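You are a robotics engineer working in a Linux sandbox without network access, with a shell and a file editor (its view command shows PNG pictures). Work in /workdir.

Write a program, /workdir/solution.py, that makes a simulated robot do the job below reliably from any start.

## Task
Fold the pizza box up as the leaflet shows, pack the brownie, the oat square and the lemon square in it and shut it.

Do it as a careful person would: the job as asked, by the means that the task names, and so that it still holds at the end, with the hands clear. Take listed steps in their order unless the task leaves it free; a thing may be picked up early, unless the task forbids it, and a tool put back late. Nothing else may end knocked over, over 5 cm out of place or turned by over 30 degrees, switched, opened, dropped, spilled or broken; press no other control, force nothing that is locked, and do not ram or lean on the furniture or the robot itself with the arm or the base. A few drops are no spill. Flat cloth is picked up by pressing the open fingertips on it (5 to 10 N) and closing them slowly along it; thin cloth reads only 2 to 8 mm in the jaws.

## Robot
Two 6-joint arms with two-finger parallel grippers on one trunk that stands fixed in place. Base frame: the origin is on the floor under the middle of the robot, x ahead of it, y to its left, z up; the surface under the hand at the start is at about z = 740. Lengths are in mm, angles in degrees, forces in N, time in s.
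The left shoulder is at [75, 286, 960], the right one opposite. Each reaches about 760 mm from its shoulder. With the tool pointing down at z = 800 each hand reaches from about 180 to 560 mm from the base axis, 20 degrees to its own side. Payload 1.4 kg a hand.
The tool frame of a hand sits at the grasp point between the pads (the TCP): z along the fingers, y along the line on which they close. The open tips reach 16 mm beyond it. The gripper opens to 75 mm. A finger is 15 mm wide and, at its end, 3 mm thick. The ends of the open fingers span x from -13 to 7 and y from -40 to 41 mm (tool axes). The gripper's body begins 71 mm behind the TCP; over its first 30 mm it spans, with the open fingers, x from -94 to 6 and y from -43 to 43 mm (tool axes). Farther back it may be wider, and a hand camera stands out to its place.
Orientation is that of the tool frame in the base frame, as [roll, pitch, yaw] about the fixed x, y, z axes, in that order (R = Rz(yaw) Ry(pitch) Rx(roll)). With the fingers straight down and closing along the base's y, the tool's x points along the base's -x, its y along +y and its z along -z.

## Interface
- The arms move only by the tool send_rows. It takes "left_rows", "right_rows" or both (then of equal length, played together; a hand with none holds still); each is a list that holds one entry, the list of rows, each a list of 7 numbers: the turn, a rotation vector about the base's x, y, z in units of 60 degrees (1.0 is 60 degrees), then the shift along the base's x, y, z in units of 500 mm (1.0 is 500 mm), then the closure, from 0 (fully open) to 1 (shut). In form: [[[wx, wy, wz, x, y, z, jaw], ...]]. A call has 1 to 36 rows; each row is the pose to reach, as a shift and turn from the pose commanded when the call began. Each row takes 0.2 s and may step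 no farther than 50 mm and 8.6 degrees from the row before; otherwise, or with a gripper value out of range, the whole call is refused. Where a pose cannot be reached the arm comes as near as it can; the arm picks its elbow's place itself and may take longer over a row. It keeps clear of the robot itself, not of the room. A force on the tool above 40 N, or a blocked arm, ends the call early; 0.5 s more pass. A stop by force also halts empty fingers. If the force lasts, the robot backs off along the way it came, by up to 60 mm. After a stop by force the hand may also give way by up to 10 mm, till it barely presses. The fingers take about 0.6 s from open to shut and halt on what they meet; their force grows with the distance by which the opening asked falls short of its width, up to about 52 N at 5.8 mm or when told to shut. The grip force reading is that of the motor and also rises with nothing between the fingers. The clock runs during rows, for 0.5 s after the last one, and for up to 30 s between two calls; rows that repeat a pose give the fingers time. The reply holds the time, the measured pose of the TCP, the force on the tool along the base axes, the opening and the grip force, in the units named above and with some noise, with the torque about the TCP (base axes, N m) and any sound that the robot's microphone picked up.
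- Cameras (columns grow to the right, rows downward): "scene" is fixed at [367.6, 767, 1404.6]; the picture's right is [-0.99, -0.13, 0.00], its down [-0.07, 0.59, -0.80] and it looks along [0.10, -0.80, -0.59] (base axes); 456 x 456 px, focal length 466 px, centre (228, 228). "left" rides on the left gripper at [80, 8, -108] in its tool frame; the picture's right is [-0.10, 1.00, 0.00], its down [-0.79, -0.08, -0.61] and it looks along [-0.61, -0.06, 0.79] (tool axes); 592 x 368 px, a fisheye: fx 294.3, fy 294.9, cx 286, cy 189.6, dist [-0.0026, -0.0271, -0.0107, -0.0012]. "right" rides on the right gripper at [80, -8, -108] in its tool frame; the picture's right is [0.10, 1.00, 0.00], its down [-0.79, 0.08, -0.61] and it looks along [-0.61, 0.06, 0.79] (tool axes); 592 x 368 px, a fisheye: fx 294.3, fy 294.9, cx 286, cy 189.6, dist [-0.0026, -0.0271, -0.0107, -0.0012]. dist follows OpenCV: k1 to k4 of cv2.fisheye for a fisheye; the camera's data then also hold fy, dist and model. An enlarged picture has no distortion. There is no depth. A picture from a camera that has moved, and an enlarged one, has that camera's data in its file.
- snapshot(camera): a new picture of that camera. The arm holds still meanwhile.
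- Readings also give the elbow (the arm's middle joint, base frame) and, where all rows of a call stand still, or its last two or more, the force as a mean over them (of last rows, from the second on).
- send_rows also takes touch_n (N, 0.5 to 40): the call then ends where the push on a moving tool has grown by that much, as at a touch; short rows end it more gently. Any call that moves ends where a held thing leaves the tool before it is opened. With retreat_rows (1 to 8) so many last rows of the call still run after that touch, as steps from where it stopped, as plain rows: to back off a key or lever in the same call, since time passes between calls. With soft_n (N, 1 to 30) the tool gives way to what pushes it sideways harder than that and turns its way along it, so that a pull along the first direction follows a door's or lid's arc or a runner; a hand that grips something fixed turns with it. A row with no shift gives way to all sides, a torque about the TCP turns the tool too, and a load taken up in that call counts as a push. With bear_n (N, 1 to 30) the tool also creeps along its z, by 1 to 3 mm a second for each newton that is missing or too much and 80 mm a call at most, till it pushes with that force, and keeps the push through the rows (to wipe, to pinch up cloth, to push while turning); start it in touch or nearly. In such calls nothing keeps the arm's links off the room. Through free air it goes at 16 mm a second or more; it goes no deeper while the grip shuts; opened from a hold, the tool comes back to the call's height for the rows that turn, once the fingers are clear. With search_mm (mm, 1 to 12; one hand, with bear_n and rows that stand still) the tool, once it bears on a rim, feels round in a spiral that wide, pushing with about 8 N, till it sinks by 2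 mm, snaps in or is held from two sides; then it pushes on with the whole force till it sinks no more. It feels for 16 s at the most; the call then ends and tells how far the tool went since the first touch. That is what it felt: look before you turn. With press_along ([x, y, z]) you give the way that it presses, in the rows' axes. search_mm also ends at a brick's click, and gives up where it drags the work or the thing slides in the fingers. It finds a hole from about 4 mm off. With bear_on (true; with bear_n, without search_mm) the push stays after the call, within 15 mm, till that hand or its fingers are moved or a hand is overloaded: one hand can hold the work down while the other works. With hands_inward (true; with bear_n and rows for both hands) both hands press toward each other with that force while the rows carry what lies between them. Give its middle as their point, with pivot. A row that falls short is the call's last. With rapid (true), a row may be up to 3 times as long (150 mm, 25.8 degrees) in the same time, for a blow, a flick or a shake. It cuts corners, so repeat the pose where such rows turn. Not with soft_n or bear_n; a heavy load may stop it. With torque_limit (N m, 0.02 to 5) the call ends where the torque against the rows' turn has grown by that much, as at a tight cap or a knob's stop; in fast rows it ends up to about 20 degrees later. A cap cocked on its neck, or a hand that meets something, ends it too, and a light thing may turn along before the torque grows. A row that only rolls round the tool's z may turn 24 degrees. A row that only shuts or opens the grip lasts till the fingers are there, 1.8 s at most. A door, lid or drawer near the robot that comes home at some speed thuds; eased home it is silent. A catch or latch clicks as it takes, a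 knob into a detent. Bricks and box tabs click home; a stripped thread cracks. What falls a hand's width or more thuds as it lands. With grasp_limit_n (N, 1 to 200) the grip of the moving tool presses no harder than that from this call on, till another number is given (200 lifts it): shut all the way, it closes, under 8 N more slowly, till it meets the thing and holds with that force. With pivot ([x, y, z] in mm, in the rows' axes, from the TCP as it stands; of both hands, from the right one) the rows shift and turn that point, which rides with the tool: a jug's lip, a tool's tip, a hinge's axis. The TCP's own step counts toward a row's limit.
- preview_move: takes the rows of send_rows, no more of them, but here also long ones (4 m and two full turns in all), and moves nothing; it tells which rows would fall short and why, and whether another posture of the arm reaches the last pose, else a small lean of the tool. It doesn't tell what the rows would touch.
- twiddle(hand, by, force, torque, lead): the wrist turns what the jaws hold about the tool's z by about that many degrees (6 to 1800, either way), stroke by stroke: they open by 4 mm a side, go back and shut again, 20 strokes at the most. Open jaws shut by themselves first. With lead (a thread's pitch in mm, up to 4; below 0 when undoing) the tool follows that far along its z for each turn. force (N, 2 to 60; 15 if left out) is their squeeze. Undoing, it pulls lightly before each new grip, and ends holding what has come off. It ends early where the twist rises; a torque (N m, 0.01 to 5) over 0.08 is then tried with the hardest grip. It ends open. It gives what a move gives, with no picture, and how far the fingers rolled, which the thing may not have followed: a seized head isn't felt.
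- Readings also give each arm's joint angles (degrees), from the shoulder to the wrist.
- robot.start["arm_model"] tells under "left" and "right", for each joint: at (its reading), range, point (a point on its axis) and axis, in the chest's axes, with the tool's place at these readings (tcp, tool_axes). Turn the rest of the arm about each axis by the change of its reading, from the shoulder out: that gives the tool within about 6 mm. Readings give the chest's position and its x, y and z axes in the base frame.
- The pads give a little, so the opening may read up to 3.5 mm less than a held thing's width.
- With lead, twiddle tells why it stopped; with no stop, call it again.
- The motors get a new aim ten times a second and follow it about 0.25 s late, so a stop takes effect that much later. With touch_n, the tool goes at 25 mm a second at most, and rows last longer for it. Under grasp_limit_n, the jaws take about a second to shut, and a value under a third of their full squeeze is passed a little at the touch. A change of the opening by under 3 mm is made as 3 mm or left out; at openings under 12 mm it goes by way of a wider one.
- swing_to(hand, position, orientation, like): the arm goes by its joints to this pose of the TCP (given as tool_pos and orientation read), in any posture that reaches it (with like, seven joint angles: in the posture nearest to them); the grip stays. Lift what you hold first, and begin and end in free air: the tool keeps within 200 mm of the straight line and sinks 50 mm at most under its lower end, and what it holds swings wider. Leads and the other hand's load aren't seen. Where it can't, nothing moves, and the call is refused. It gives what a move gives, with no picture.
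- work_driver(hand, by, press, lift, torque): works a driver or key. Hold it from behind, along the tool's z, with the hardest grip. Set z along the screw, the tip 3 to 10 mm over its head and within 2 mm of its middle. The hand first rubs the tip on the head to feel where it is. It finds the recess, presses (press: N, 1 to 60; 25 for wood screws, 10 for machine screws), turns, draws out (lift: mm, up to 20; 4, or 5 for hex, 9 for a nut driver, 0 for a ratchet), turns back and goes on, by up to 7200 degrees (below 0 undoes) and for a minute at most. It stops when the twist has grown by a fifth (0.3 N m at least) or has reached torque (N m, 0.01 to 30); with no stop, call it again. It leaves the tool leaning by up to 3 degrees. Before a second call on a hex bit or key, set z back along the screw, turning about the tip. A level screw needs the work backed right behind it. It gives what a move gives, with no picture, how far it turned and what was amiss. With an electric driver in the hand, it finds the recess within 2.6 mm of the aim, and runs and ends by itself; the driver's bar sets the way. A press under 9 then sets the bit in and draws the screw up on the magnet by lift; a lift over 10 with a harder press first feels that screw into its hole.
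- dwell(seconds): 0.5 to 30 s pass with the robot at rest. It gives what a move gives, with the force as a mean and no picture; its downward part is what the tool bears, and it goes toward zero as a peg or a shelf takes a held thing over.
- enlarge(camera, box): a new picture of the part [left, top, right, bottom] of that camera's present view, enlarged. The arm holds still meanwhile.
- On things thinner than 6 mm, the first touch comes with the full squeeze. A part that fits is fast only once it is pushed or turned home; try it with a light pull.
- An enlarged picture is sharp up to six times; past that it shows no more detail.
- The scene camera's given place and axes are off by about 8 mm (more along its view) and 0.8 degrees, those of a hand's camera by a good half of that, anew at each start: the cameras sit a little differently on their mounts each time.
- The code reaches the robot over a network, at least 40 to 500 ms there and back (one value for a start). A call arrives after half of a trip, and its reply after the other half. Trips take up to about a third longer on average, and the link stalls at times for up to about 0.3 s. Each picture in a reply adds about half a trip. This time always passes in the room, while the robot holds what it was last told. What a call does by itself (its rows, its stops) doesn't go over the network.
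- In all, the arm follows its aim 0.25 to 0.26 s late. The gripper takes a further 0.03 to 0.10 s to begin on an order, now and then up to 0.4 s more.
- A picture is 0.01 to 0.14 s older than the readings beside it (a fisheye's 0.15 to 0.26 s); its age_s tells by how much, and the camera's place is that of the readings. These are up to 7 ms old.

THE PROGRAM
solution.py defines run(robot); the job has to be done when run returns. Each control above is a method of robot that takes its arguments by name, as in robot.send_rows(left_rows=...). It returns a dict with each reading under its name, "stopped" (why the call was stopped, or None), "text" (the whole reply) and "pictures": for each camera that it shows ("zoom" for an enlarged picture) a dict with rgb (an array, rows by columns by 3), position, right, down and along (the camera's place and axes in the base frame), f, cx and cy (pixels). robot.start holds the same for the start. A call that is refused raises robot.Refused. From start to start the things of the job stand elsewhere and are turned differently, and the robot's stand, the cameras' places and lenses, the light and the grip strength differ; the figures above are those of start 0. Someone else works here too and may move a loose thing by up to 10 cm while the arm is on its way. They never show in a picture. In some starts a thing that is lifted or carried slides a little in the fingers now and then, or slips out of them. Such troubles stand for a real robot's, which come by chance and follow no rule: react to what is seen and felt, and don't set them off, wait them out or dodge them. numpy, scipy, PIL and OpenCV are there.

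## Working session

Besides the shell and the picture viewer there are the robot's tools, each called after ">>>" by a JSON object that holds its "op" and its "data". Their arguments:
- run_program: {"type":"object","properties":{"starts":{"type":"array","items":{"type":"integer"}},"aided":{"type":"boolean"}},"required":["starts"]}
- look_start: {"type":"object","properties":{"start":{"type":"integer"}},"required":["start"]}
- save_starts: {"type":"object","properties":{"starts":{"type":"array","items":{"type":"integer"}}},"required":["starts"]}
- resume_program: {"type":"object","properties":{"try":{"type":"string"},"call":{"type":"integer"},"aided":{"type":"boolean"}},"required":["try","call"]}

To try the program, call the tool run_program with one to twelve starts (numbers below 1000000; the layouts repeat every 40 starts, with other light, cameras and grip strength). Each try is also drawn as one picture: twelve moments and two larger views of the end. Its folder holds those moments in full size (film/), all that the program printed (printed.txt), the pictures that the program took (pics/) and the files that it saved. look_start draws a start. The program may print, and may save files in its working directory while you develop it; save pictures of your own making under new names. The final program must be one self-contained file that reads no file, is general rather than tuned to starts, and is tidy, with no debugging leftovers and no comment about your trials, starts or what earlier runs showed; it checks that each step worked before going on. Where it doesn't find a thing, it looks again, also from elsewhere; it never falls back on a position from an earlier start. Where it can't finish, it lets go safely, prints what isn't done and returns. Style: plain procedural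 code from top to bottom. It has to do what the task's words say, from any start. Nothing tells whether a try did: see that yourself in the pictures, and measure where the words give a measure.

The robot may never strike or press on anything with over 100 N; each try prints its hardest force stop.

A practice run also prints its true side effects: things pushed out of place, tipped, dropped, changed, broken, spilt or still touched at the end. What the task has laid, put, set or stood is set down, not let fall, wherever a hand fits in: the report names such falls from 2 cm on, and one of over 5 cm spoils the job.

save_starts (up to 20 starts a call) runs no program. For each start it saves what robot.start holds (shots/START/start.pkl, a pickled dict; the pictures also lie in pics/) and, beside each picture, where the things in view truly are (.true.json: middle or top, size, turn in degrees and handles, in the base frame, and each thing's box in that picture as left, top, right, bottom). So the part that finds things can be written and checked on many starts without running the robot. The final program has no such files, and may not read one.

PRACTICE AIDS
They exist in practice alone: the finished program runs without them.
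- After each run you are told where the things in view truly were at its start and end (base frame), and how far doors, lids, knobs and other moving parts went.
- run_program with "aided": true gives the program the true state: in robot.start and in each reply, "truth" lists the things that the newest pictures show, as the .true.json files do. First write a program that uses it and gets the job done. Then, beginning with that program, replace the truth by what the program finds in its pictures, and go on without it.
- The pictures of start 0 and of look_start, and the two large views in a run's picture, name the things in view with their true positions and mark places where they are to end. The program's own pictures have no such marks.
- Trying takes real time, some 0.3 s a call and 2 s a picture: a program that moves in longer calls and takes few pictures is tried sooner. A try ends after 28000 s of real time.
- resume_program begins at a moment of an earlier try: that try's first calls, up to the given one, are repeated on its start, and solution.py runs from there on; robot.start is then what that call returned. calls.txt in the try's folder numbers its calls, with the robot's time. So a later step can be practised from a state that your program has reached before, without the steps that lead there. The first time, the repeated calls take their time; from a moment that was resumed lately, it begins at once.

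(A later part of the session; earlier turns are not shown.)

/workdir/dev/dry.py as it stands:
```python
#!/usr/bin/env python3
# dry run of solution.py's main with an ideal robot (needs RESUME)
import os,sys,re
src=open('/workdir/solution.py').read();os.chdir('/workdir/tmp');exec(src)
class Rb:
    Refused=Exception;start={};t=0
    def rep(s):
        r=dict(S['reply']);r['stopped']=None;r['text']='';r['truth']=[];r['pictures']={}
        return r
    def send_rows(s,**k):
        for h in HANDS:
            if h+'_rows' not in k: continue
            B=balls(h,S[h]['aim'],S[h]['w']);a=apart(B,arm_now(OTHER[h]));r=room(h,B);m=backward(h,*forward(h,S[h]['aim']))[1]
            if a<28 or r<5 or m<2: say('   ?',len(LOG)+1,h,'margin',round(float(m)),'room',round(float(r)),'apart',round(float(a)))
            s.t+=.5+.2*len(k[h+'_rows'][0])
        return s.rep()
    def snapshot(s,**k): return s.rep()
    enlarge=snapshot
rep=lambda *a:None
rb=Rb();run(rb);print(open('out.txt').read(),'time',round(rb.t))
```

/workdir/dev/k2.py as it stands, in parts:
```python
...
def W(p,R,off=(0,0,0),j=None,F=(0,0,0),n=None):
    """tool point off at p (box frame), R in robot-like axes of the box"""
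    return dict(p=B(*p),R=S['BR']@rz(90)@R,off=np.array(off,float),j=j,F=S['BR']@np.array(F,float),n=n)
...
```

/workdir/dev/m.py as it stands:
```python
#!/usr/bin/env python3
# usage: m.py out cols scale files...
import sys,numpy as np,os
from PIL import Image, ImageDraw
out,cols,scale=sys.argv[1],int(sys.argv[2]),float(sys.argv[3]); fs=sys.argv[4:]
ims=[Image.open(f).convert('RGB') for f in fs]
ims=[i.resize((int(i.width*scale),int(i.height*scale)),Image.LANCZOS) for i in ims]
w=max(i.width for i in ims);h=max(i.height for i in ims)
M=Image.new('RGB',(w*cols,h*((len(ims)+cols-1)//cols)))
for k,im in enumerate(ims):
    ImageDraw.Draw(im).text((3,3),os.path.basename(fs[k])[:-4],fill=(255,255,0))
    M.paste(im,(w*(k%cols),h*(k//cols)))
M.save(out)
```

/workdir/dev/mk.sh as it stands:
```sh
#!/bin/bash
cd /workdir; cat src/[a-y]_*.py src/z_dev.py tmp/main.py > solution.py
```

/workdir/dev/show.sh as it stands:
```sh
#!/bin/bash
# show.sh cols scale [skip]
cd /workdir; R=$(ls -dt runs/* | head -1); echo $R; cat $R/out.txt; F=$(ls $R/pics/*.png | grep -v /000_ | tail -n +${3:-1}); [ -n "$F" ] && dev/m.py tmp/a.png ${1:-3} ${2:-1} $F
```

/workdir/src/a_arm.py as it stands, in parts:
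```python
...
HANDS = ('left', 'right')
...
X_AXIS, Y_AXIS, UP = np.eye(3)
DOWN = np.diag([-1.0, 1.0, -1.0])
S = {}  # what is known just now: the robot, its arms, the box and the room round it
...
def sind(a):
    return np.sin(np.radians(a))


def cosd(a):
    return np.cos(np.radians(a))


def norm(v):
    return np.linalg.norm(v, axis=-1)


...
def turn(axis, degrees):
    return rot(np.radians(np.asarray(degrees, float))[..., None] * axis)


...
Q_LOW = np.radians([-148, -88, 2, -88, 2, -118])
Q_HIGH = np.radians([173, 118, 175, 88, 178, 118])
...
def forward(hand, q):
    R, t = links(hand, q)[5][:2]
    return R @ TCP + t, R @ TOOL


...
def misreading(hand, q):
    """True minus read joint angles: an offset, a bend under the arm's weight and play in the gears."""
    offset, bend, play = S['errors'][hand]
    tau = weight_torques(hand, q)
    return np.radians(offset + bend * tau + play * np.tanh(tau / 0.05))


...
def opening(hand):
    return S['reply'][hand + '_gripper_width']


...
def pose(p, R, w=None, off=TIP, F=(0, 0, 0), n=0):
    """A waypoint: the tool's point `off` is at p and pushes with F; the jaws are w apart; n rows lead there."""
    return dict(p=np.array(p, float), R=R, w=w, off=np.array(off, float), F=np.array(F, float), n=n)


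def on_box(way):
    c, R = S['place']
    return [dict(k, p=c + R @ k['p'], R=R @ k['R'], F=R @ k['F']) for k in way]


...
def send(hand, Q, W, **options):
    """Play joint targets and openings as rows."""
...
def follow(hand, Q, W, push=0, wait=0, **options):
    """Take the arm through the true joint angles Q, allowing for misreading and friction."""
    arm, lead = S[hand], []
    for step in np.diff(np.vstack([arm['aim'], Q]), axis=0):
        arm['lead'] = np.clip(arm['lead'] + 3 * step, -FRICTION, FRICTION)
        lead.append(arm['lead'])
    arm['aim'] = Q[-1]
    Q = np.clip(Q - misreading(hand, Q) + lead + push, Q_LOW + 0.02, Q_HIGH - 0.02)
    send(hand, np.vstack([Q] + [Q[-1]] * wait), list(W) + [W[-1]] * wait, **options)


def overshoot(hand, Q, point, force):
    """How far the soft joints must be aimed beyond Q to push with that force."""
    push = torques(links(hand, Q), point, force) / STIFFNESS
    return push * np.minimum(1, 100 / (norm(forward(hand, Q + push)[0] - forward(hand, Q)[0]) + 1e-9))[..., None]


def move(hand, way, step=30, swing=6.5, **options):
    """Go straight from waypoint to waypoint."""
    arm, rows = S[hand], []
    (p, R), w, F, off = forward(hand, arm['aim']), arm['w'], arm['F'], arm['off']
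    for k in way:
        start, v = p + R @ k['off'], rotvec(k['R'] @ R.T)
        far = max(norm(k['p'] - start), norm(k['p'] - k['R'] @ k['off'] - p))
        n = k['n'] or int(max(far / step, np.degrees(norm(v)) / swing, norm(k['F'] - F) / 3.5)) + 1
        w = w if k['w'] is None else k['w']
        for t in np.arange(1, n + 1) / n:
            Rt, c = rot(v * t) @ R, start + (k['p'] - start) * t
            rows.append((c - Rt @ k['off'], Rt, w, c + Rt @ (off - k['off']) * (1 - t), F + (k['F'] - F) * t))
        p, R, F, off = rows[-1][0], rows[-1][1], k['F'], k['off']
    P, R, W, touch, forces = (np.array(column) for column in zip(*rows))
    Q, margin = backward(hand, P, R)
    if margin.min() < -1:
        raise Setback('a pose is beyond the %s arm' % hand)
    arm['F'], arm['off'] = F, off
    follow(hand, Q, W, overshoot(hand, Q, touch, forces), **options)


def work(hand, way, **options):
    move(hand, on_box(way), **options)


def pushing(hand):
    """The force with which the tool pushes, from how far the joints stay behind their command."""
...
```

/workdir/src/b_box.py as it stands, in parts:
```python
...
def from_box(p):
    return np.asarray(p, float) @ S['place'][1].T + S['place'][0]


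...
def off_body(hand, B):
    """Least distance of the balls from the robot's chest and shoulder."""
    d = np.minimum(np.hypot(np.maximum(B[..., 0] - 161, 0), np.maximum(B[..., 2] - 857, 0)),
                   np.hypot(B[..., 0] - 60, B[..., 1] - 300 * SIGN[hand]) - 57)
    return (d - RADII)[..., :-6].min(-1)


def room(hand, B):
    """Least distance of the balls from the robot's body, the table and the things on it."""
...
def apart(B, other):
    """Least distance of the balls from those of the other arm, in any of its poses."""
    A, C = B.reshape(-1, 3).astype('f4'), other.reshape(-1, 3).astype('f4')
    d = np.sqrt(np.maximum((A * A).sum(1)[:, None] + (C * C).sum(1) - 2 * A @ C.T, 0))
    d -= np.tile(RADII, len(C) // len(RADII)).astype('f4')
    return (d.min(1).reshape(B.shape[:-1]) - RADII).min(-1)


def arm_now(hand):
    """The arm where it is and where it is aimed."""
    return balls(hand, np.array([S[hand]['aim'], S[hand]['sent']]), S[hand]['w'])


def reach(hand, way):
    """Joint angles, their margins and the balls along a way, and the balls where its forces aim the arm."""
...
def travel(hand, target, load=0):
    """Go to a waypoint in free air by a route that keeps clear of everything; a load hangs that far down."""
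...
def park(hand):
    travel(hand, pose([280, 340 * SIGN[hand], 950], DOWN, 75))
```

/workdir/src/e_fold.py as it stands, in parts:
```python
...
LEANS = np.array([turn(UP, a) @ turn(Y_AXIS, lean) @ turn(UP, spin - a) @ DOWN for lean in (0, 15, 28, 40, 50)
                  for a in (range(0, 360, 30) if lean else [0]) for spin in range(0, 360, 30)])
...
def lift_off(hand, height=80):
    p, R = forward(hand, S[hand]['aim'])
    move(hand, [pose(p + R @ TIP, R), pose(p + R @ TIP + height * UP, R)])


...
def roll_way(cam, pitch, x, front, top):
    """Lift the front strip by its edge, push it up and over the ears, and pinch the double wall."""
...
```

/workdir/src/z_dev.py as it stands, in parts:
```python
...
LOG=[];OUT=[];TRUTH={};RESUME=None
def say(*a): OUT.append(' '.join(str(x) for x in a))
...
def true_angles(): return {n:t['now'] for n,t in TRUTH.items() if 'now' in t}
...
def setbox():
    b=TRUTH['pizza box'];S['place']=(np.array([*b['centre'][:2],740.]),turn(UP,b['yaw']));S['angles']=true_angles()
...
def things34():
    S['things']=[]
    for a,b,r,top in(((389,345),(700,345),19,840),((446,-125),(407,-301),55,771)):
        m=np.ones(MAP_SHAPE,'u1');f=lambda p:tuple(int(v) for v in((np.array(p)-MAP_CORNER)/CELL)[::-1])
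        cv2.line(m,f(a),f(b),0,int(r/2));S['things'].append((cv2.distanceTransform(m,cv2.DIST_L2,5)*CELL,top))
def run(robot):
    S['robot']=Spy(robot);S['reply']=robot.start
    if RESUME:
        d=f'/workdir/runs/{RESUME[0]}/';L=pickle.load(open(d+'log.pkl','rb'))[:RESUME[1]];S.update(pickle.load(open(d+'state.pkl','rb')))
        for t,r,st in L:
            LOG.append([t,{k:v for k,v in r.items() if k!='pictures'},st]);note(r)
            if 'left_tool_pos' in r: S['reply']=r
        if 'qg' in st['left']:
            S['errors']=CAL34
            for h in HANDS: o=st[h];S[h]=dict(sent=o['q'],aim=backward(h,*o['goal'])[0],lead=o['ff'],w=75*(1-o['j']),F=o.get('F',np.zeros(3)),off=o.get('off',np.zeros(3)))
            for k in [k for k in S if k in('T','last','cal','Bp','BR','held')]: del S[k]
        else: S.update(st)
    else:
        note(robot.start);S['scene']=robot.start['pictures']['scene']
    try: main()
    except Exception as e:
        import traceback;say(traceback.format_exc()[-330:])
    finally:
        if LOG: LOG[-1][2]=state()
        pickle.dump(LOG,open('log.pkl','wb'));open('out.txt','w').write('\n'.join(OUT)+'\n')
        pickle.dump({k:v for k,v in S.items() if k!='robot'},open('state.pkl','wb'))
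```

View /workdir/runs/035_start34/film.png

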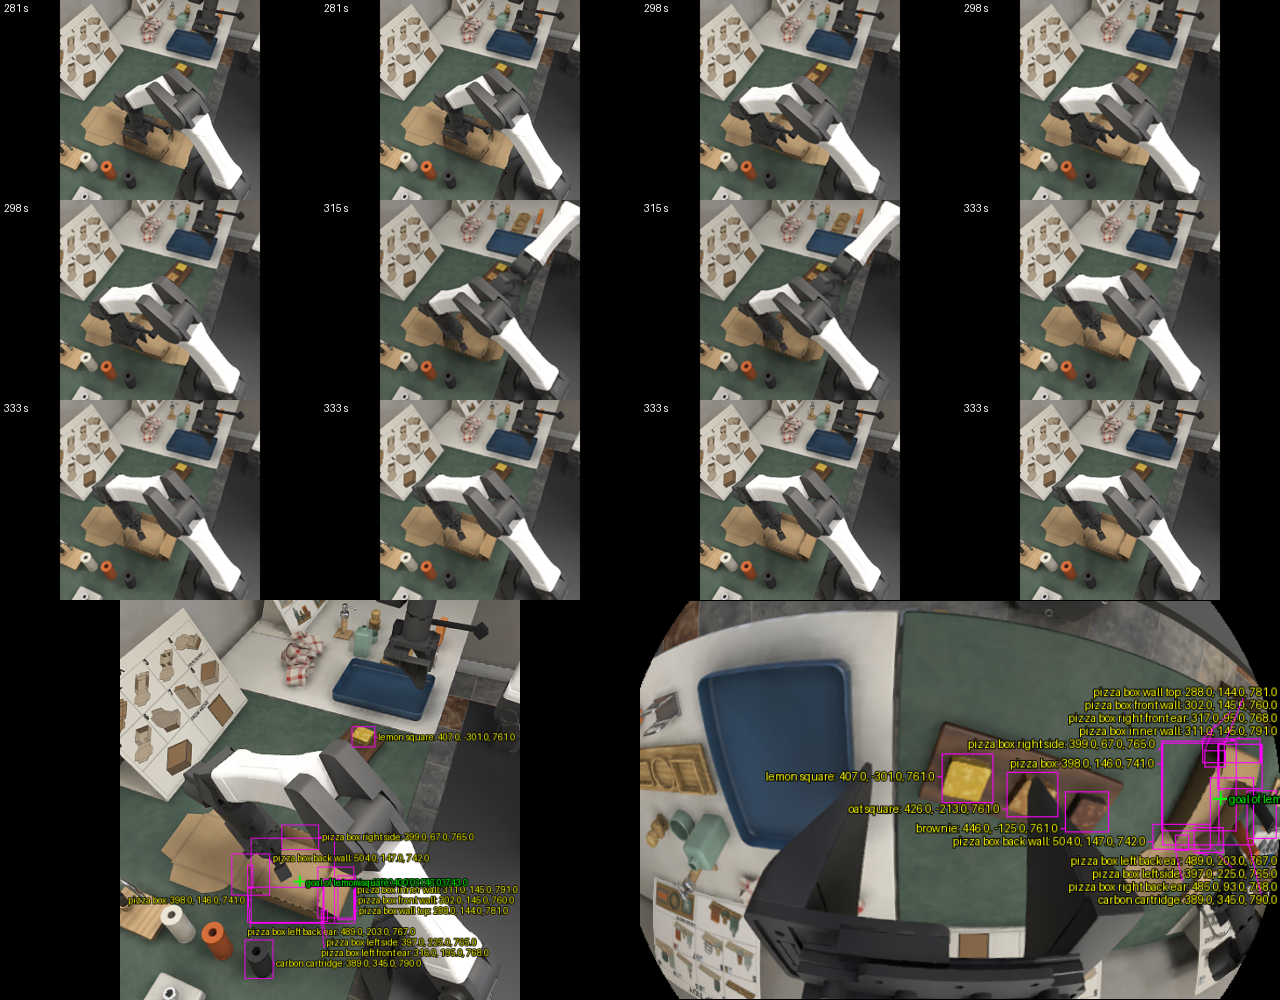

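```bash
cd /workdir && cp tmp/main.py tmp/main_035.py && cat > tmp/main.py <<'EOF'
RESUME=('035_start34',107)
def fr(tag):
    A=true_angles();say('   ',tag,[A[n] for n in('front wall','wall top','inner wall')])
def main():
    things34();setbox()
    R=turn(Y_AXIS,35)@turn(UP,180)@DOWN
    def at(y,z,w,F=(0,0),n=0): return pose([35,y,z],R,w,(4,0,14),(0,*F),n)
    travel('right',on_box([at(-76,110,0)])[0])
    work('right',[at(-76,62,0),at(-76,52,0)],grasp_limit_n=200);rep('on top','right');fr('')
    for f in(6,12,18,24):
        work('right',[at(-76,52,0,(0,-f))],wait=1);rep('press %d'%f,'right');fr('')
    work('right',[at(-76,52,0),at(-76,70,0),at(-76,70,30,n=3),at(-78,17,30)]);rep('astride','right');fr('')
    for w in(14,11,8,0):
        work('right',[at(-78,17,w,(0,-10),n=3)],wait=1);rep('w %d'%w,'right');fr('')
    work('right',[at(-78,17,0,(0,-24))],wait=1);rep('hard','right');fr('')
    work('right',[at(-78,17,30,(0,-10),n=4),at(-78,17,30),at(-78,90,30)]);rep('off','right');fr('')
    park('right');lift_off('left');rep('lift');fr('')
EOF
dev/mk.sh && python3 dev/dry.py
```

```text
     [89.8, 69.6, 108.5]
     [89.8, 69.6, 108.5]
     [89.8, 69.6, 108.5]
     [89.8, 69.6, 108.5]
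     [89.8, 69.6, 108.5]
     [89.8, 69.6, 108.5]
     [89.8, 69.6, 108.5]
     [89.8, 69.6, 108.5]
     [89.8, 69.6, 108.5]
     [89.8, 69.6, 108.5]
     [89.8, 69.6, 108.5]
     [89.8, 69.6, 108.5]
     [89.8, 69.6, 108.5]
 time 27
```

>>> {"op": "resume_program", "data": {"try": "035_start34", "call": 107, "aided": true}}

```text
start 34: the program ran to its end; ended at 361 s after 15 calls; force stops 0; side effects: none; picture: runs/036_start34/film.png
truly, at the start (base frame, mm): pizza box middle [347.0, 99.0, 741.0], turned -90.0 degrees; brownie middle [446.0, -125.0, 761.0], turned 171.0 degrees; pizza box inside top [348.0, 99.0, 743.0], turned -90.0 degrees; oat square middle [426.0, -213.0, 761.0], turned 161.0 degrees; lemon square middle [407.0, -301.0, 761.0], turned 170.0 degrees; pizza box right front ear middle [239.0, -1.0, 741.0], turned to -0.0 degrees (shut 90.0, open 0.0); pizza box front wall middle [241.0, 99.0, 741.0], turned to -0.0 degrees (shut 90.0, open 0.0); pizza box wall top middle [215.0, 99.0, 741.0], turned to -0.0 degrees (shut 90.0, open 0.0); pizza box right side middle [347.0, -2.0, 741.0], turned to 0.0 degrees (shut 90.0, open 0.0); pizza box inner wall middle [188.0, 99.0, 741.0], turned to -0.0 degrees (shut 90.0, open 0.0); pizza box left front ear middle [239.0, 199.0, 741.0], turned to -0.0 degrees (shut 90.0, open 0.0); pizza box left side middle [347.0, 199.0, 741.0], turned to 0.0 degrees (shut 90.0, open 0.0); pizza box right back ear middle [451.0, -1.0, 741.0], turned to 0.0 degrees (shut 90.0, open 0.0); pizza box back wall middle [452.0, 99.0, 741.0], turned to -0.0 degrees (shut 90.0, open 0.0); serving board middle [426.0, -213.0, 746.0], turned 167.0 degrees; pizza box left back ear middle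 [451.0, 199.0, 741.0], turned to 0.0 degrees (shut 90.0, open 0.0)
truly, at the end (base frame, mm): pizza box middle [395.0, 142.0, 741.0], turned -87.0 degrees; brownie middle [446.0, -125.0, 761.0], turned 171.0 degrees; pizza box inside top [397.0, 142.0, 743.0], turned -87.0 degrees; oat square middle [426.0, -213.0, 761.0], turned 161.0 degrees; lemon square middle [407.0, -301.0, 761.0], turned 170.0 degrees; pizza box left back ear middle [483.0, 203.0, 768.0], turned to 60.8 degrees (shut 90.0, open 0.0); pizza box left side middle [391.0, 222.0, 765.0], turned to 83.0 degrees (shut 90.0, open 0.0); pizza box right back ear middle [484.0, 91.0, 769.0], turned to 72.8 degrees (shut 90.0, open 0.0); pizza box right side middle [399.0, 62.0, 765.0], turned to 80.0 degrees (shut 90.0, open 0.0); pizza box back wall middle [500.0, 148.0, 742.0], turned to 0.0 degrees (shut 90.0, open 0.0); pizza box left front ear middle [306.0, 189.0, 768.0], turned to 73.2 degrees (shut 90.0, open 0.0); pizza box inner wall middle [279.0, 136.0, 780.0], turned to 61.0 degrees (shut 90.0, open 0.0); pizza box right front ear middle [311.0, 84.0, 769.0], turned to 71.8 degrees (shut 90.0, open 0.0); carbon cartridge middle [389.0, 345.0, 790.0], turned -90.0 degrees; mineral cartridge middle [474.0, 345.0, 790.0], turned -90.0 degrees; pizza box front wall middle [291.0, 137.0, 748.0], turned to 16.5 degrees (shut 90.0, open 0.0)
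truly, parts that move: pizza box right front ear turns from 90 (shut) to 0 (open) degrees: -0 at the start, -0 to 118.3 on the way, 71.8 at the end; pizza box front wall turns from 90 (shut) to 0 (open) degrees: -0 at the start, -0 to 95.1 on the way, 16.5 at the end; pizza box wall top turns from 90 (shut) to 0 (open) degrees: -0 at the start, -0 to 97.4 on the way, 47.2 at the end; pizza box right side turns from 90 (shut) to 0 (open) degrees: 0 at the start, 0 to 92 on the way, 80 at the end; pizza box inner wall turns from 90 (shut) to 0 (open) degrees: -0 at the start, -0.2 to 108.6 on the way, 61 at the end; pizza box left front ear turns from 90 (shut) to 0 (open) degrees: -0 at the start, -0 to 118.3 on the way, 73.2 at the end; pizza box left side turns from 90 (shut) to 0 (open) degrees: 0 at the start, 0 to 90.3 on the way, 83 at the end; pizza box right back ear turns from 90 (shut) to 0 (open) degrees: 0 at the start, 0 to 72.9 on the way, 72.8 at the end
```

```bash
cd /workdir && cat runs/036*/out.txt; cat runs/036*/printed.txt | head
```

```text
109 on top r 35,-76,52 e1,-3,3 F-2,0,-3 w0.0 | 398,146,-89 fw51 iw64 lbe61 lfe83 ls84 rbe73 rfe83 rs84 wt50
     [50.7, 49.8, 63.5]
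110 press 6 r 35,-76,52 e2,-4,1 F-2,0,-9 w0.0 | 398,146,-89 
     [50.7, 49.8, 63.7]
111 press 12 r 35,-76,52 e3,-2,-5 F-1,-0,-13 w0.0 | 398,146,-89 fw53 iw71 lfe88 ls90 rfe88 rs90
     [52.7, 51.3, 71.0]
112 press 18 r 35,-76,52 e5,-4,-6 F-1,-0,-17 w0.0 | 398,146,-89 wt51
     [52.7, 51.4, 71.1]
113 press 24 r 35,-76,52 e4,-4,-7 F-1,-0,-17 w0.0 | 398,146,-89 
     [52.8, 51.4, 71.1]
114 astride r 35,-78,17 e-4,1,33 F-9,3,-16 w30.3 | 398,146,-89 fw50 iw62 lfe82 ls84 rfe82 rs84
     [50.2, 51.2, 62.3]
115 w 14 r 35,-78,17 e-3,-4,27 F-9,3,-26 w17.8 | 398,146,-89 fw42 lfe85 ls88 rfe85 rs88 wt60
     [42.1, 59.8, 61.6]
116 w 11 r 35,-78,17 e-20,-9,12 F-0,2,-15 w10.7 | 398,146,-89 fw15 iw81 lfe88 rfe88 rs92 wt68
     [15.3, 67.7, 81.4]
117 w 8 r 35,-78,17 e-20,-8,11 F0,2,-14 w8.9 | 398,146,-89 iw83 ls87
     [15.3, 67.7, 83.3]
118 w 0 r 35,-78,17 e-21,-5,11 F1,2,-13 w0.0 | 398,146,-89 fw20 iw77 lfe86 ls84 wt59
     [19.5, 59.1, 76.7]
119 hard r 35,-78,17 e-20,-7,9 F1,2,-19 w0.0 | 398,146,-89 
     [20.1, 58.3, 75.9]
120 off r 35,-78,90 e-2,-1,-0 F1,-0,3 w30.0 | 395,142,-87 fw16 iw61 lfe73 rfe72 rs80 wt47
     [16.5, 47.2, 61.0]
122 lift | 395,142,-87 
     [16.5, 47.2, 61.0]
```

```bash
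cd /workdir && python3 - <<'EOF'
import pickle,numpy as np
D=pickle.load(open('tmp/lay.pkl','rb'))
print(type(D), type(D[0]))
acc={}
for k in range(40):
    T=D[k]
    if isinstance(T,dict): T=list(T.values())
    T={t['name']:t for t in T}
    if 'pizza box' not in T: continue
    b=T['pizza box'];c=np.array(b['centre'][:2]);a=np.radians(b['yaw']);R=np.array([[np.cos(a),-np.sin(a)],[np.sin(a),np.cos(a)]])
    for n,t in T.items():
        if 'wall' in n or 'lid' in n:
            for key in('centre','pivot'):
                if key in t: acc.setdefault((n,key),[]).append((np.array(t[key][:2])-c)@R)
            if 'handles' in t: acc.setdefault((n,'h'),[]).append((np.array(t['handles'][0][:2])-c)@R)
for k,v in acc.items(): print(k,len(v),np.mean(v,0).round(2))
EOF
cat dev/vis0.py
cat > tmp/main.py <<'EOF'
RESUME=('035_start34',105)
def fr(tag):
    A=true_angles();say('   ',tag,[A[n] for n in('front wall','wall top','inner wall')],opening('right'),S['reply']['right_gripper_force'])
def hz(hand,P,mm):
    cam=S['robot'].snapshot(camera=hand)['pictures'][hand];d=from_box(P)-cam['position']
    v=np.array([d@cam['right'],d@cam['down'],d@cam['along']]);th=np.arctan2(norm(v[:2]),v[2])
    u=np.array([cam['cx'],cam['cy']])+cam['f']*th*v[:2]/norm(v[:2]);r=cam['f']*mm/2/norm(d)
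    S['robot'].enlarge(camera=hand,box=[int(b) for b in(u[0]-r,u[1]-r*.62,u[0]+r,u[1]+r*.62)])
def main():
    things34();setbox()
    lift_off('left');fr('lifted')
    R=turn(UP,-125)@DOWN
    travel('left',pose(from_box([-70,-30,75]),R,75));hz('left',(-41,-75,10),80)
    for f in(25,15,12,9,7,5,3):
        follow('right',np.array([S['right']['aim']]),[0],overshoot('right',S['right']['aim'],forward('right',S['right']['aim'])[0],-3*UP),wait=6,grasp_limit_n=f);fr(f)
        if f==7: hz('left',(-41,-75,10),80)
    for f in(7,12,20,50):
        follow('right',np.array([S['right']['aim']]),[0],overshoot('right',S['right']['aim'],forward('right',S['right']['aim'])[0],-3*UP),wait=6,grasp_limit_n=f);fr(f)
EOF
dev/mk.sh
```

```text
<class 'dict'> <class 'dict'>
('pizza box front wall', 'centre') 40 [ 9.0000e-02 -1.0527e+02]
('pizza box front wall', 'pivot') 40 [ 1.000e-02 -8.156e+01]
('pizza box wall top', 'centre') 38 [ 4.0000e-02 -1.3213e+02]
('pizza box wall top', 'pivot') 38 [ 7.0000e-02 -1.2859e+02]
('pizza box inner wall', 'centre') 35 [-5.0000e-02 -1.5866e+02]
('pizza box inner wall', 'pivot') 35 [-1.0000e-02 -1.3533e+02]
('pizza box inner wall', 'h') 35 [ 1.0000e-02 -1.7375e+02]
('pizza box back wall', 'centre') 37 [3.000e-02 1.053e+02]
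('pizza box back wall', 'pivot') 37 [5.000e-02 8.161e+01]
('pizza box lid', 'centre') 4 [ -0.82 205.66]
('pizza box lid', 'pivot') 4 [ -0.  128.9]
('pizza box right lid wing', 'centre') 4 [ 88.97 208.93]
('pizza box right lid wing', 'pivot') 4 [ 70.91 206.19]
('pizza box right lid wing', 'h') 4 [101.61 219.75]
('pizza box left lid wing', 'centre') 1 [-90.76 208.14]
('pizza box left lid wing', 'pivot') 1 [-72.12 205.79]
('pizza box left lid wing', 'h') 1 [-103.96  219.63]
import numpy as np, cv2, pickle
from scipy.spatial.transform import Rotation as Rot
from PIL import Image
def project(cam,P):
    d=(np.asarray(P,float)-cam['position'])@np.array([cam['right'],cam['down'],cam['along']]).T
    if cam.get('model')=='fisheye':
        r=np.hypot(d[...,0],d[...,1])+1e-9; t=np.arctan2(r,d[...,2]); k=cam['dist']
        s=t*(1+k[0]*t**2+k[1]*t**4+k[2]*t**6+k[3]*t**8)/r
        return np.stack([cam['cx']+cam['f']*d[...,0]*s,cam['cy']+cam['fy']*d[...,1]*s],-1)
    return np.stack([cam['cx']+cam['f']*d[...,0]/d[...,2],cam['cy']+cam.get('fy',cam['f'])*d[...,1]/d[...,2]],-1)
def rect(cam,c,yaw,xs,ys,z=743,off=0.5):
    a=np.radians(yaw);X,Y=np.meshgrid(xs,ys)
    P=np.stack([c[0]+X*np.cos(a)-Y*np.sin(a),c[1]+X*np.sin(a)+Y*np.cos(a),0*X+z],-1)
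    u=(project(cam,P)-off).astype('f4')
    return cv2.remap(cam['rgb'],u[...,0],u[...,1],cv2.INTER_CUBIC)
```

>>> {"op": "resume_program", "data": {"try": "035_start34", "call": 105, "aided": true}}

```text
start 34: the program ran to its end; ended at 330 s after 2 calls; force stops 0; side effects: bake box front is still touched; bake box inner is still touched; picture: runs/037_start34/film.png
truly, at the start (base frame, mm): pizza box middle [347.0, 99.0, 741.0], turned -90.0 degrees; brownie middle [446.0, -125.0, 761.0], turned 171.0 degrees; pizza box inside top [348.0, 99.0, 743.0], turned -90.0 degrees; oat square middle [426.0, -213.0, 761.0], turned 161.0 degrees; lemon square middle [407.0, -301.0, 761.0], turned 170.0 degrees; pizza box right front ear middle [239.0, -1.0, 741.0], turned to -0.0 degrees (shut 90.0, open 0.0); pizza box front wall middle [241.0, 99.0, 741.0], turned to -0.0 degrees (shut 90.0, open 0.0); pizza box wall top middle [215.0, 99.0, 741.0], turned to -0.0 degrees (shut 90.0, open 0.0); pizza box right side middle [347.0, -2.0, 741.0], turned to 0.0 degrees (shut 90.0, open 0.0); pizza box inner wall middle [188.0, 99.0, 741.0], turned to -0.0 degrees (shut 90.0, open 0.0); pizza box left front ear middle [239.0, 199.0, 741.0], turned to -0.0 degrees (shut 90.0, open 0.0); pizza box left side middle [347.0, 199.0, 741.0], turned to 0.0 degrees (shut 90.0, open 0.0); pizza box right back ear middle [451.0, -1.0, 741.0], turned to 0.0 degrees (shut 90.0, open 0.0); pizza box back wall middle [452.0, 99.0, 741.0], turned to -0.0 degrees (shut 90.0, open 0.0); serving board middle [426.0, -213.0, 746.0], turned 167.0 degrees; pizza box left back ear middle [451.0, 199.0, 741.0], turned to 0.0 degrees (shut 90.0, open 0.0)
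truly, at the end (base frame, mm): pizza box middle [398.0, 146.0, 741.0], turned -89.0 degrees; brownie middle [446.0, -125.0, 761.0], turned 171.0 degrees; pizza box inside top [400.0, 146.0, 743.0], turned -89.0 degrees; oat square middle [426.0, -213.0, 761.0], turned 161.0 degrees; lemon square middle [407.0, -301.0, 761.0], turned 170.0 degrees; pizza box right front ear middle [321.0, 97.0, 765.0], turned to 89.8 degrees (shut 90.0, open 0.0); pizza box inner wall middle [323.0, 145.0, 767.0], turned to 108.0 degrees (shut 90.0, open 0.0); pizza box front wall middle [317.0, 145.0, 765.0], turned to 90.4 degrees (shut 90.0, open 0.0); pizza box wall top middle [320.0, 145.0, 790.0], turned to 72.2 degrees (shut 90.0, open 0.0); pizza box left side middle [397.0, 223.0, 765.0], turned to 89.1 degrees (shut 90.0, open 0.0); pizza box right side middle [399.0, 69.0, 765.0], turned to 89.1 degrees (shut 90.0, open 0.0); pizza box left front ear middle [319.0, 193.0, 765.0], turned to 89.8 degrees (shut 90.0, open 0.0); pizza box left back ear middle [489.0, 201.0, 765.0], turned to 60.8 degrees (shut 90.0, open 0.0); pizza box back wall middle [504.0, 147.0, 742.0], turned to 0.2 degrees (shut 90.0, open 0.0); carbon cartridge middle [389.0, 345.0, 790.0], turned -90.0 degrees; pizza box right back ear middle [485.0, 96.0, 765.0], turned to 72.9 degrees (shut 90.0, open 0.0)
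truly, parts that move: pizza box right front ear turns from 90 (shut) to 0 (open) degrees: -0 at the start, -0 to 118.3 on the way, 89.8 at the end; pizza box front wall turns from 90 (shut) to 0 (open) degrees: -0 at the start, -0 to 95.1 on the way, 90.4 at the end; pizza box wall top turns from 90 (shut) to 0 (open) degrees: -0 at the start, -0 to 97.4 on the way, 72.2 at the end; pizza box right side turns from 90 (shut) to 0 (open) degrees: 0 at the start, 0 to 90 on the way, 89.1 at the end; pizza box inner wall turns from 90 (shut) to 0 (open) degrees: -0 at the start, -0.2 to 108 on the way, 108 at the end; pizza box left front ear turns from 90 (shut) to 0 (open) degrees: -0 at the start, -0 to 118.3 on the way, 89.8 at the end; pizza box left side turns from 90 (shut) to 0 (open) degrees: 0 at the start, 0 to 90 on the way, 89.1 at the end; pizza box right back ear turns from 90 (shut) to 0 (open) degrees: 0 at the start, 0 to 72.9 on the way, 72.9 at the end
```

```bash
cd /workdir && cat runs/037*/out.txt; ls runs/037*/pics
```

```text
    lifted [90.4, 72.2, 108.0] 8.5 51.1
!! 107 left hand out of reach, approached as far as the arm can: row 8 (row 8: the arm would meet the other arm; short by 4.0 mm and 6.0 degrees)
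ollow
    send(hand, np.vstack([Q] + [Q[-1]] * wait), list(W) + [W[-1]] * wait, **options)
    ~~~~^^^^^^^^^^^^^^^^^^^^^^^^^^^^^^^^^^^^^^^^^^^^^^^^^^^^^^^^^^^^^^^^^^^^^^^^^^^^
  File "solution.py", line 179, in send
    raise Setback(reply['stopped'] or 'the %s arm fell short' % hand)
<run_path>.Setback: the left arm fell short
ls: cannot access 'runs/037*/pics': No such file or directory
```

```bash
cd /workdir && sed -i 's/from_box(\[-70,-30,75\])/from_box([-115,5,105])/' tmp/main.py && dev/mk.sh && sed -i 's/    def snapshot(s,\*\*k): return s.rep()/    def snapshot(s,**k): return dict(s.rep(),pictures={k["camera"]:S["scene"]})/' dev/dry.py && python3 dev/dry.py | head -5
```

```text
    lifted [90.3, 72.2, 108.0] 8.5 50.9
    25 [90.3, 72.2, 108.0] 8.5 50.9
    15 [90.3, 72.2, 108.0] 8.5 50.9
    12 [90.3, 72.2, 108.0] 8.5 50.9
    9 [90.3, 72.2, 108.0] 8.5 50.9
```

>>> {"op": "resume_program", "data": {"try": "035_start34", "call": 105, "aided": true}}

```text
start 34: the program ran to its end; ended at 356 s after 17 calls; force stops 0; side effects: bake box front is still touched; bake box inner is still touched; picture: runs/038_start34/film.png
truly, at the start (base frame, mm): pizza box middle [347.0, 99.0, 741.0], turned -90.0 degrees; brownie middle [446.0, -125.0, 761.0], turned 171.0 degrees; pizza box inside top [348.0, 99.0, 743.0], turned -90.0 degrees; oat square middle [426.0, -213.0, 761.0], turned 161.0 degrees; lemon square middle [407.0, -301.0, 761.0], turned 170.0 degrees; pizza box right front ear middle [239.0, -1.0, 741.0], turned to -0.0 degrees (shut 90.0, open 0.0); pizza box front wall middle [241.0, 99.0, 741.0], turned to -0.0 degrees (shut 90.0, open 0.0); pizza box wall top middle [215.0, 99.0, 741.0], turned to -0.0 degrees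 (shut 90.0, open 0.0); pizza box right side middle [347.0, -2.0, 741.0], turned to 0.0 degrees (shut 90.0, open 0.0); pizza box inner wall middle [188.0, 99.0, 741.0], turned to -0.0 degrees (shut 90.0, open 0.0); pizza box left front ear middle [239.0, 199.0, 741.0], turned to -0.0 degrees (shut 90.0, open 0.0); pizza box left side middle [347.0, 199.0, 741.0], turned to 0.0 degrees (shut 90.0, open 0.0); pizza box right back ear middle [451.0, -1.0, 741.0], turned to 0.0 degrees (shut 90.0, open 0.0); pizza box back wall middle [452.0, 99.0, 741.0], turned to -0.0 degrees (shut 90.0, open 0.0); serving board middle [426.0, -213.0, 746.0], turned 167.0 degrees; pizza box left back ear middle [451.0, 199.0, 741.0], turned to 0.0 degrees (shut 90.0, open 0.0)
truly, at the end (base frame, mm): pizza box middle [392.0, 143.0, 796.0], turned -89.0 degrees; brownie middle [446.0, -125.0, 761.0], turned 171.0 degrees; oat square middle [426.0, -213.0, 761.0], turned 161.0 degrees; lemon square middle [407.0, -301.0, 761.0], turned 170.0 degrees; pizza box right front ear middle [315.0, 94.0, 824.0], turned to 89.6 degrees (shut 90.0, open 0.0); pizza box inner wall middle [317.0, 142.0, 825.0], turned to 108.5 degrees (shut 90.0, open 0.0); pizza box front wall middle [311.0, 142.0, 823.0], turned to 89.9 degrees (shut 90.0, open 0.0); pizza box wall top middle [315.0, 142.0, 847.0], turned to 71.7 degrees (shut 90.0, open 0.0); pizza box left side middle [391.0, 220.0, 818.0], turned to 89.0 degrees (shut 90.0, open 0.0); pizza box right side middle [394.0, 66.0, 822.0], turned to 89.0 degrees (shut 90.0, open 0.0); pizza box left front ear middle [313.0, 189.0, 822.0], turned to 89.6 degrees (shut 90.0, open 0.0); carbon cartridge middle [389.0, 345.0, 790.0], turned -90.0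 degrees; pizza box left back ear middle [483.0, 199.0, 815.0], turned to 60.8 degrees (shut 90.0, open 0.0); mineral cartridge middle [474.0, 345.0, 790.0], turned -90.0 degrees; pizza box right back ear middle [479.0, 93.0, 818.0], turned to 72.8 degrees (shut 90.0, open 0.0); pizza box back wall middle [497.0, 145.0, 792.0], turned to -1.8 degrees (shut 90.0, open 0.0)
truly, parts that move: pizza box right front ear turns from 90 (shut) to 0 (open) degrees: -0 at the start, -0 to 89.8 on the way, 89.6 at the end; pizza box front wall turns from 90 (shut) to 0 (open) degrees: -0 at the start, -0 to 90.4 on the way, 89.9 at the end; pizza box wall top turns from 90 (shut) to 0 (open) degrees: -0 at the start, -0 to 72.2 on the way, 71.7 at the end; pizza box right side turns from 90 (shut) to 0 (open) degrees: 0 at the start, 0 to 89.2 on the way, 89 at the end; pizza box inner wall turns from 90 (shut) to 0 (open) degrees: -0 at the start, -0 to 108.6 on the way, 108.5 at the end; pizza box left front ear turns from 90 (shut) to 0 (open) degrees: -0 at the start, -0 to 89.8 on the way, 89.6 at the end; pizza box left side turns from 90 (shut) to 0 (open) degrees: 0 at the start, 0 to 89.2 on the way, 89 at the end; pizza box right back ear turns from 90 (shut) to 0 (open) degrees: 0 at the start, 0 to 72.9 on the way, 72.8 at the end
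```

```bash
cd /workdir && dev/show.sh 2 1
```

```text
runs/038_start34
    lifted [90.4, 72.2, 108.0] 8.5 51.1
    25 [89.9, 71.6, 108.6] 8.9 27.1
    15 [89.9, 71.5, 108.6] 8.9 17.0
    12 [89.9, 71.5, 108.6] 9.2 11.3
    9 [89.9, 71.5, 108.6] 9.2 11.1
    7 [89.9, 71.5, 108.6] 9.2 10.7
    5 [89.9, 71.5, 108.6] 9.2 5.8
    3 [89.9, 71.5, 108.6] 9.2 5.9
    7 [89.9, 71.5, 108.6] 9.2 6.1
    12 [89.9, 71.5, 108.6] 9.2 9.5
    20 [89.9, 71.5, 108.6] 8.9 19.5
    50 [89.9, 71.7, 108.5] 8.5 51.0
```

View /workdir/tmp/a.png

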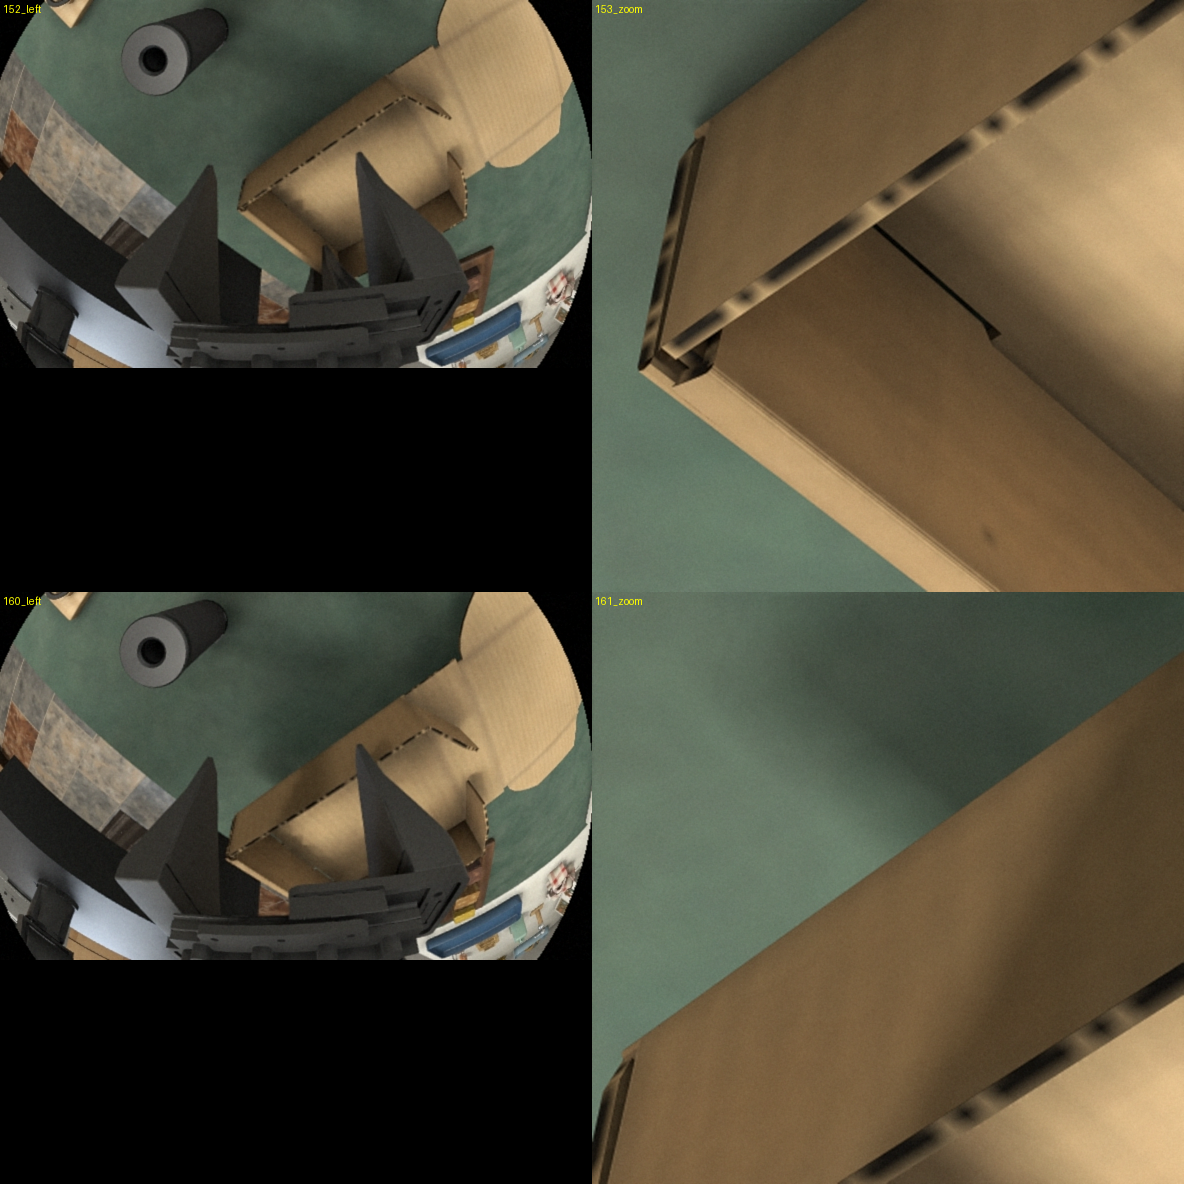

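```bash
cd /workdir && python3 - <<'EOF'
import re
s=open('src/a_arm.py').read()
s=s.replace("""    arm['aim'] = Q[-1]
    Q = np.clip(Q - misreading(hand, Q) + lead + push, Q_LOW + 0.02, Q_HIGH - 0.02)
    send(hand, np.vstack([Q] + [Q[-1]] * wait), list(W) + [W[-1]] * wait, **options)
""","""    aims = np.clip(Q - misreading(hand, Q) + lead + push, Q_LOW + 0.02, Q_HIGH - 0.02)
    send(hand, np.vstack([aims] + [aims[-1]] * wait), list(W) + [W[-1]] * wait, **options)
    arm['aim'] = Q[-1]
""")
s=s.replace("""    arm['F'], arm['off'] = F, off
    follow(hand, Q, W, overshoot(hand, Q, touch, forces), **options)
""","""    follow(hand, Q, W, overshoot(hand, Q, touch, forces), **options)
    arm['F'], arm['off'] = F, off
""")
open('src/a_arm.py','w').write(s)
s=open('src/z_dev.py').read()
s=s.replace("        else: S.update(st)\n","""        else:
            S.update(st)
            if RESUME[0]<'039':
                for h in HANDS: S[h].update({k:L[-2][2][h][k] for k in('aim','F','off')})
""")
open('src/z_dev.py','w').write(s)
EOF
cat > tmp/main.py <<'EOF'
RESUME=('035_start34',102)
def fr(tag):
    A=true_angles();f,t,i=[A[n] for n in('front wall','wall top','inner wall')]
    al=lambda a:np.array([-cosd(a),sind(a)])
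    p=[-81.6,1.5]+47*al(f)+6.73*al(f+t)+46.3*al(f+t+i)
    say(len(LOG),tag,f,t,i,'tab %.2f %.2f'%tuple(p),opening('right'),S['reply']['right_gripper_force'],pushing('right')@S['place'][1])
def main():
    things34();setbox()
    ways=roll_way(-1,35,35,15,0);D=ways[2]
    for k in D[:3]: work('right',[k]);fr('d')
    for a,b in zip(D[2:-1],D[3:]):
        for t in(1/3,2/3,1):
            k={n:(a[n]+(b[n]-a[n])*t if n in('p','w','off','F') else a[n]) for n in a};work('right',[k]);fr('s')
    work('right',[dict(k,w=0,n=6)],grasp_limit_n=8);fr('pinch')
    lift_off('left');fr('lifted')
    best=(-99,)
    for R in LEANS:
        way=on_box([pose([-48,-75.5,100],R,0),pose([-48,-75.5,52],R,0),pose([-48,-75.5,52],R,0,F=-30*UP)])
        Q,m,B,Bo=reach('left',way);sc=min(m.min()*3,room('left',B).min()*2,apart(B,arm_now('right')).min()-10,apart(Bo,arm_now('right')).min()-10,off_body('left',Bo).min(),30)+R[2,2]*-10
        if sc>best[0] and abs(R[0,1])>.8: best=(sc,R,way)
    say(best[0],best[1][:,2]);R=best[1]
    travel('left',best[2][0]);move('left',best[2][1:2]);fr('on top')
    for f in(8,16,24,30):
        work('left',[pose([-48,-75.5,52],R,0,F=-f*UP)],wait=1);fr(f);rep('','left')
    lift_off('left');fr('lifted')
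    work('right',[dict(k,w=35,F=np.zeros(3),n=3),dict(k,w=35,F=np.zeros(3),p=k['p']+70*UP)]);fr('off')
    for i in range(3): S['robot'].dwell(seconds=5);fr('dwell')
EOF
dev/mk.sh && python3 dev/dry.py | grep -v '^1.. [sd] '
```

```text
118 pinch 95.1 53.3 17.6 tab -26.77 63.04 62.2 0.0 [-13.4   4.8 -24.1]
119 lifted 95.1 53.3 17.6 tab -26.77 63.04 62.2 0.0 [-13.4   4.8 -24.1]
33.37225394372599 [ 0.4 -0.2 -0.9]
121 on top 95.1 53.3 17.6 tab -26.77 63.04 62.2 0.0 [-13.4   4.8 -24.1]
122 8 95.1 53.3 17.6 tab -26.77 63.04 62.2 0.0 [-13.4   4.8 -24.1]
123 16 95.1 53.3 17.6 tab -26.77 63.04 62.2 0.0 [-13.4   4.8 -24.1]
124 24 95.1 53.3 17.6 tab -26.77 63.04 62.2 0.0 [-13.4   4.8 -24.1]
125 30 95.1 53.3 17.6 tab -26.77 63.04 62.2 0.0 [-13.4   4.8 -24.1]
126 lifted 95.1 53.3 17.6 tab -26.77 63.04 62.2 0.0 [-13.4   4.8 -24.1]
127 off 95.1 53.3 17.6 tab -26.77 63.04 62.2 0.0 [ 8.3 -3.3 13.5]
Traceback (most recent call last):
  File "<string>", line 698, in run
  File "<string>", line 731, in main
  File "<string>", line 648, in f
AttributeError: 'Rb' object has no attribute 'dwell'

 time 31
```

>>> {"op": "resume_program", "data": {"try": "035_start34", "call": 102, "aided": true}}

```text
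start 34: the program ran to its end; ended at 373 s after 28 calls; force stops 0; side effects: none; picture: runs/039_start34/film.png
truly, at the start (base frame, mm): pizza box middle [347.0, 99.0, 741.0], turned -90.0 degrees; brownie middle [446.0, -125.0, 761.0], turned 171.0 degrees; pizza box inside top [348.0, 99.0, 743.0], turned -90.0 degrees; oat square middle [426.0, -213.0, 761.0], turned 161.0 degrees; lemon square middle [407.0, -301.0, 761.0], turned 170.0 degrees; pizza box right front ear middle [239.0, -1.0, 741.0], turned to -0.0 degrees (shut 90.0, open 0.0); pizza box front wall middle [241.0, 99.0, 741.0], turned to -0.0 degrees (shut 90.0, open 0.0); pizza box wall top middle [215.0, 99.0, 741.0], turned to -0.0 degrees (shut 90.0, open 0.0); pizza box right side middle [347.0, -2.0, 741.0], turned to 0.0 degrees (shut 90.0, open 0.0); pizza box inner wall middle [188.0, 99.0, 741.0], turned to -0.0 degrees (shut 90.0, open 0.0); pizza box left front ear middle [239.0, 199.0, 741.0], turned to -0.0 degrees (shut 90.0, open 0.0); pizza box left side middle [347.0, 199.0, 741.0], turned to 0.0 degrees (shut 90.0, open 0.0); pizza box right back ear middle [451.0, -1.0, 741.0], turned to 0.0 degrees (shut 90.0, open 0.0); pizza box back wall middle [452.0, 99.0, 741.0], turned to -0.0 degrees (shut 90.0, open 0.0); serving board middle [426.0, -213.0, 746.0], turned 167.0 degrees; pizza box left back ear middle [451.0, 199.0, 741.0], turned to 0.0 degrees (shut 90.0, open 0.0)
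truly, at the end (base frame, mm): pizza box middle [406.0, 147.0, 742.0], turned -87.0 degrees; brownie middle [446.0, -125.0, 761.0], turned 171.0 degrees; pizza box inside top [408.0, 148.0, 743.0], turned -87.0 degrees; oat square middle [426.0, -213.0, 761.0], turned 161.0 degrees; pizza box inner wall middle [313.0, 143.0, 800.0], turned to 53.8 degrees (shut 90.0, open 0.0); pizza box wall top middle [295.0, 142.0, 782.0], turned to 34.4 degrees (shut 90.0, open 0.0); pizza box right front ear middle [326.0, 93.0, 768.0], turned to 82.4 degrees (shut 90.0, open 0.0); pizza box front wall middle [310.0, 143.0, 760.0], turned to 51.6 degrees (shut 90.0, open 0.0); pizza box left front ear middle [322.0, 194.0, 768.0], turned to 82.7 degrees (shut 90.0, open 0.0); pizza box right side middle [410.0, 68.0, 765.0], turned to 83.8 degrees (shut 90.0, open 0.0); pizza box left side middle [402.0, 226.0, 765.0], turned to 84.1 degrees (shut 90.0, open 0.0); carbon cartridge middle [389.0, 345.0, 790.0], turned -90.0 degrees; pizza box right back ear middle [494.0, 98.0, 768.0], turned to 72.8 degrees (shut 90.0, open 0.0); pizza box left back ear middle [494.0, 208.0, 767.0], turned to 60.8 degrees (shut 90.0, open 0.0); pizza box back wall middle [511.0, 152.0, 742.0], turned to -0.0 degrees (shut 90.0, open 0.0); mineral cartridge middle [474.0, 345.0, 790.0], turned -90.0 degrees
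truly, parts that move: pizza box right front ear turns from 90 (shut) to 0 (open) degrees: -0 at the start, -0 to 119.3 on the way, 82.4 at the end; pizza box front wall turns from 90 (shut) to 0 (open) degrees: -0 at the start, -0 to 95.1 on the way, 51.6 at the end; pizza box wall top turns from 90 (shut) to 0 (open) degrees: -0 at the start, -0 to 61.8 on the way, 34.4 at the end; pizza box right side turns from 90 (shut) to 0 (open) degrees: 0 at the start, 0 to 90.4 on the way, 83.8 at the end; pizza box inner wall turns from 90 (shut) to 0 (open) degrees: -0 at the start, -0.2 to 93.2 on the way, 53.8 at the end; pizza box left front ear turns from 90 (shut) to 0 (open) degrees: -0 at the start, -0 to 119.1 on the way, 82.7 at the end; pizza box left side turns from 90 (shut) to 0 (open) degrees: 0 at the start, 0 to 90.4 on the way, 84.1 at the end; pizza box right back ear turns from 90 (shut) to 0 (open) degrees: 0 at the start, 0 to 72.9 on the way, 72.8 at the end
```

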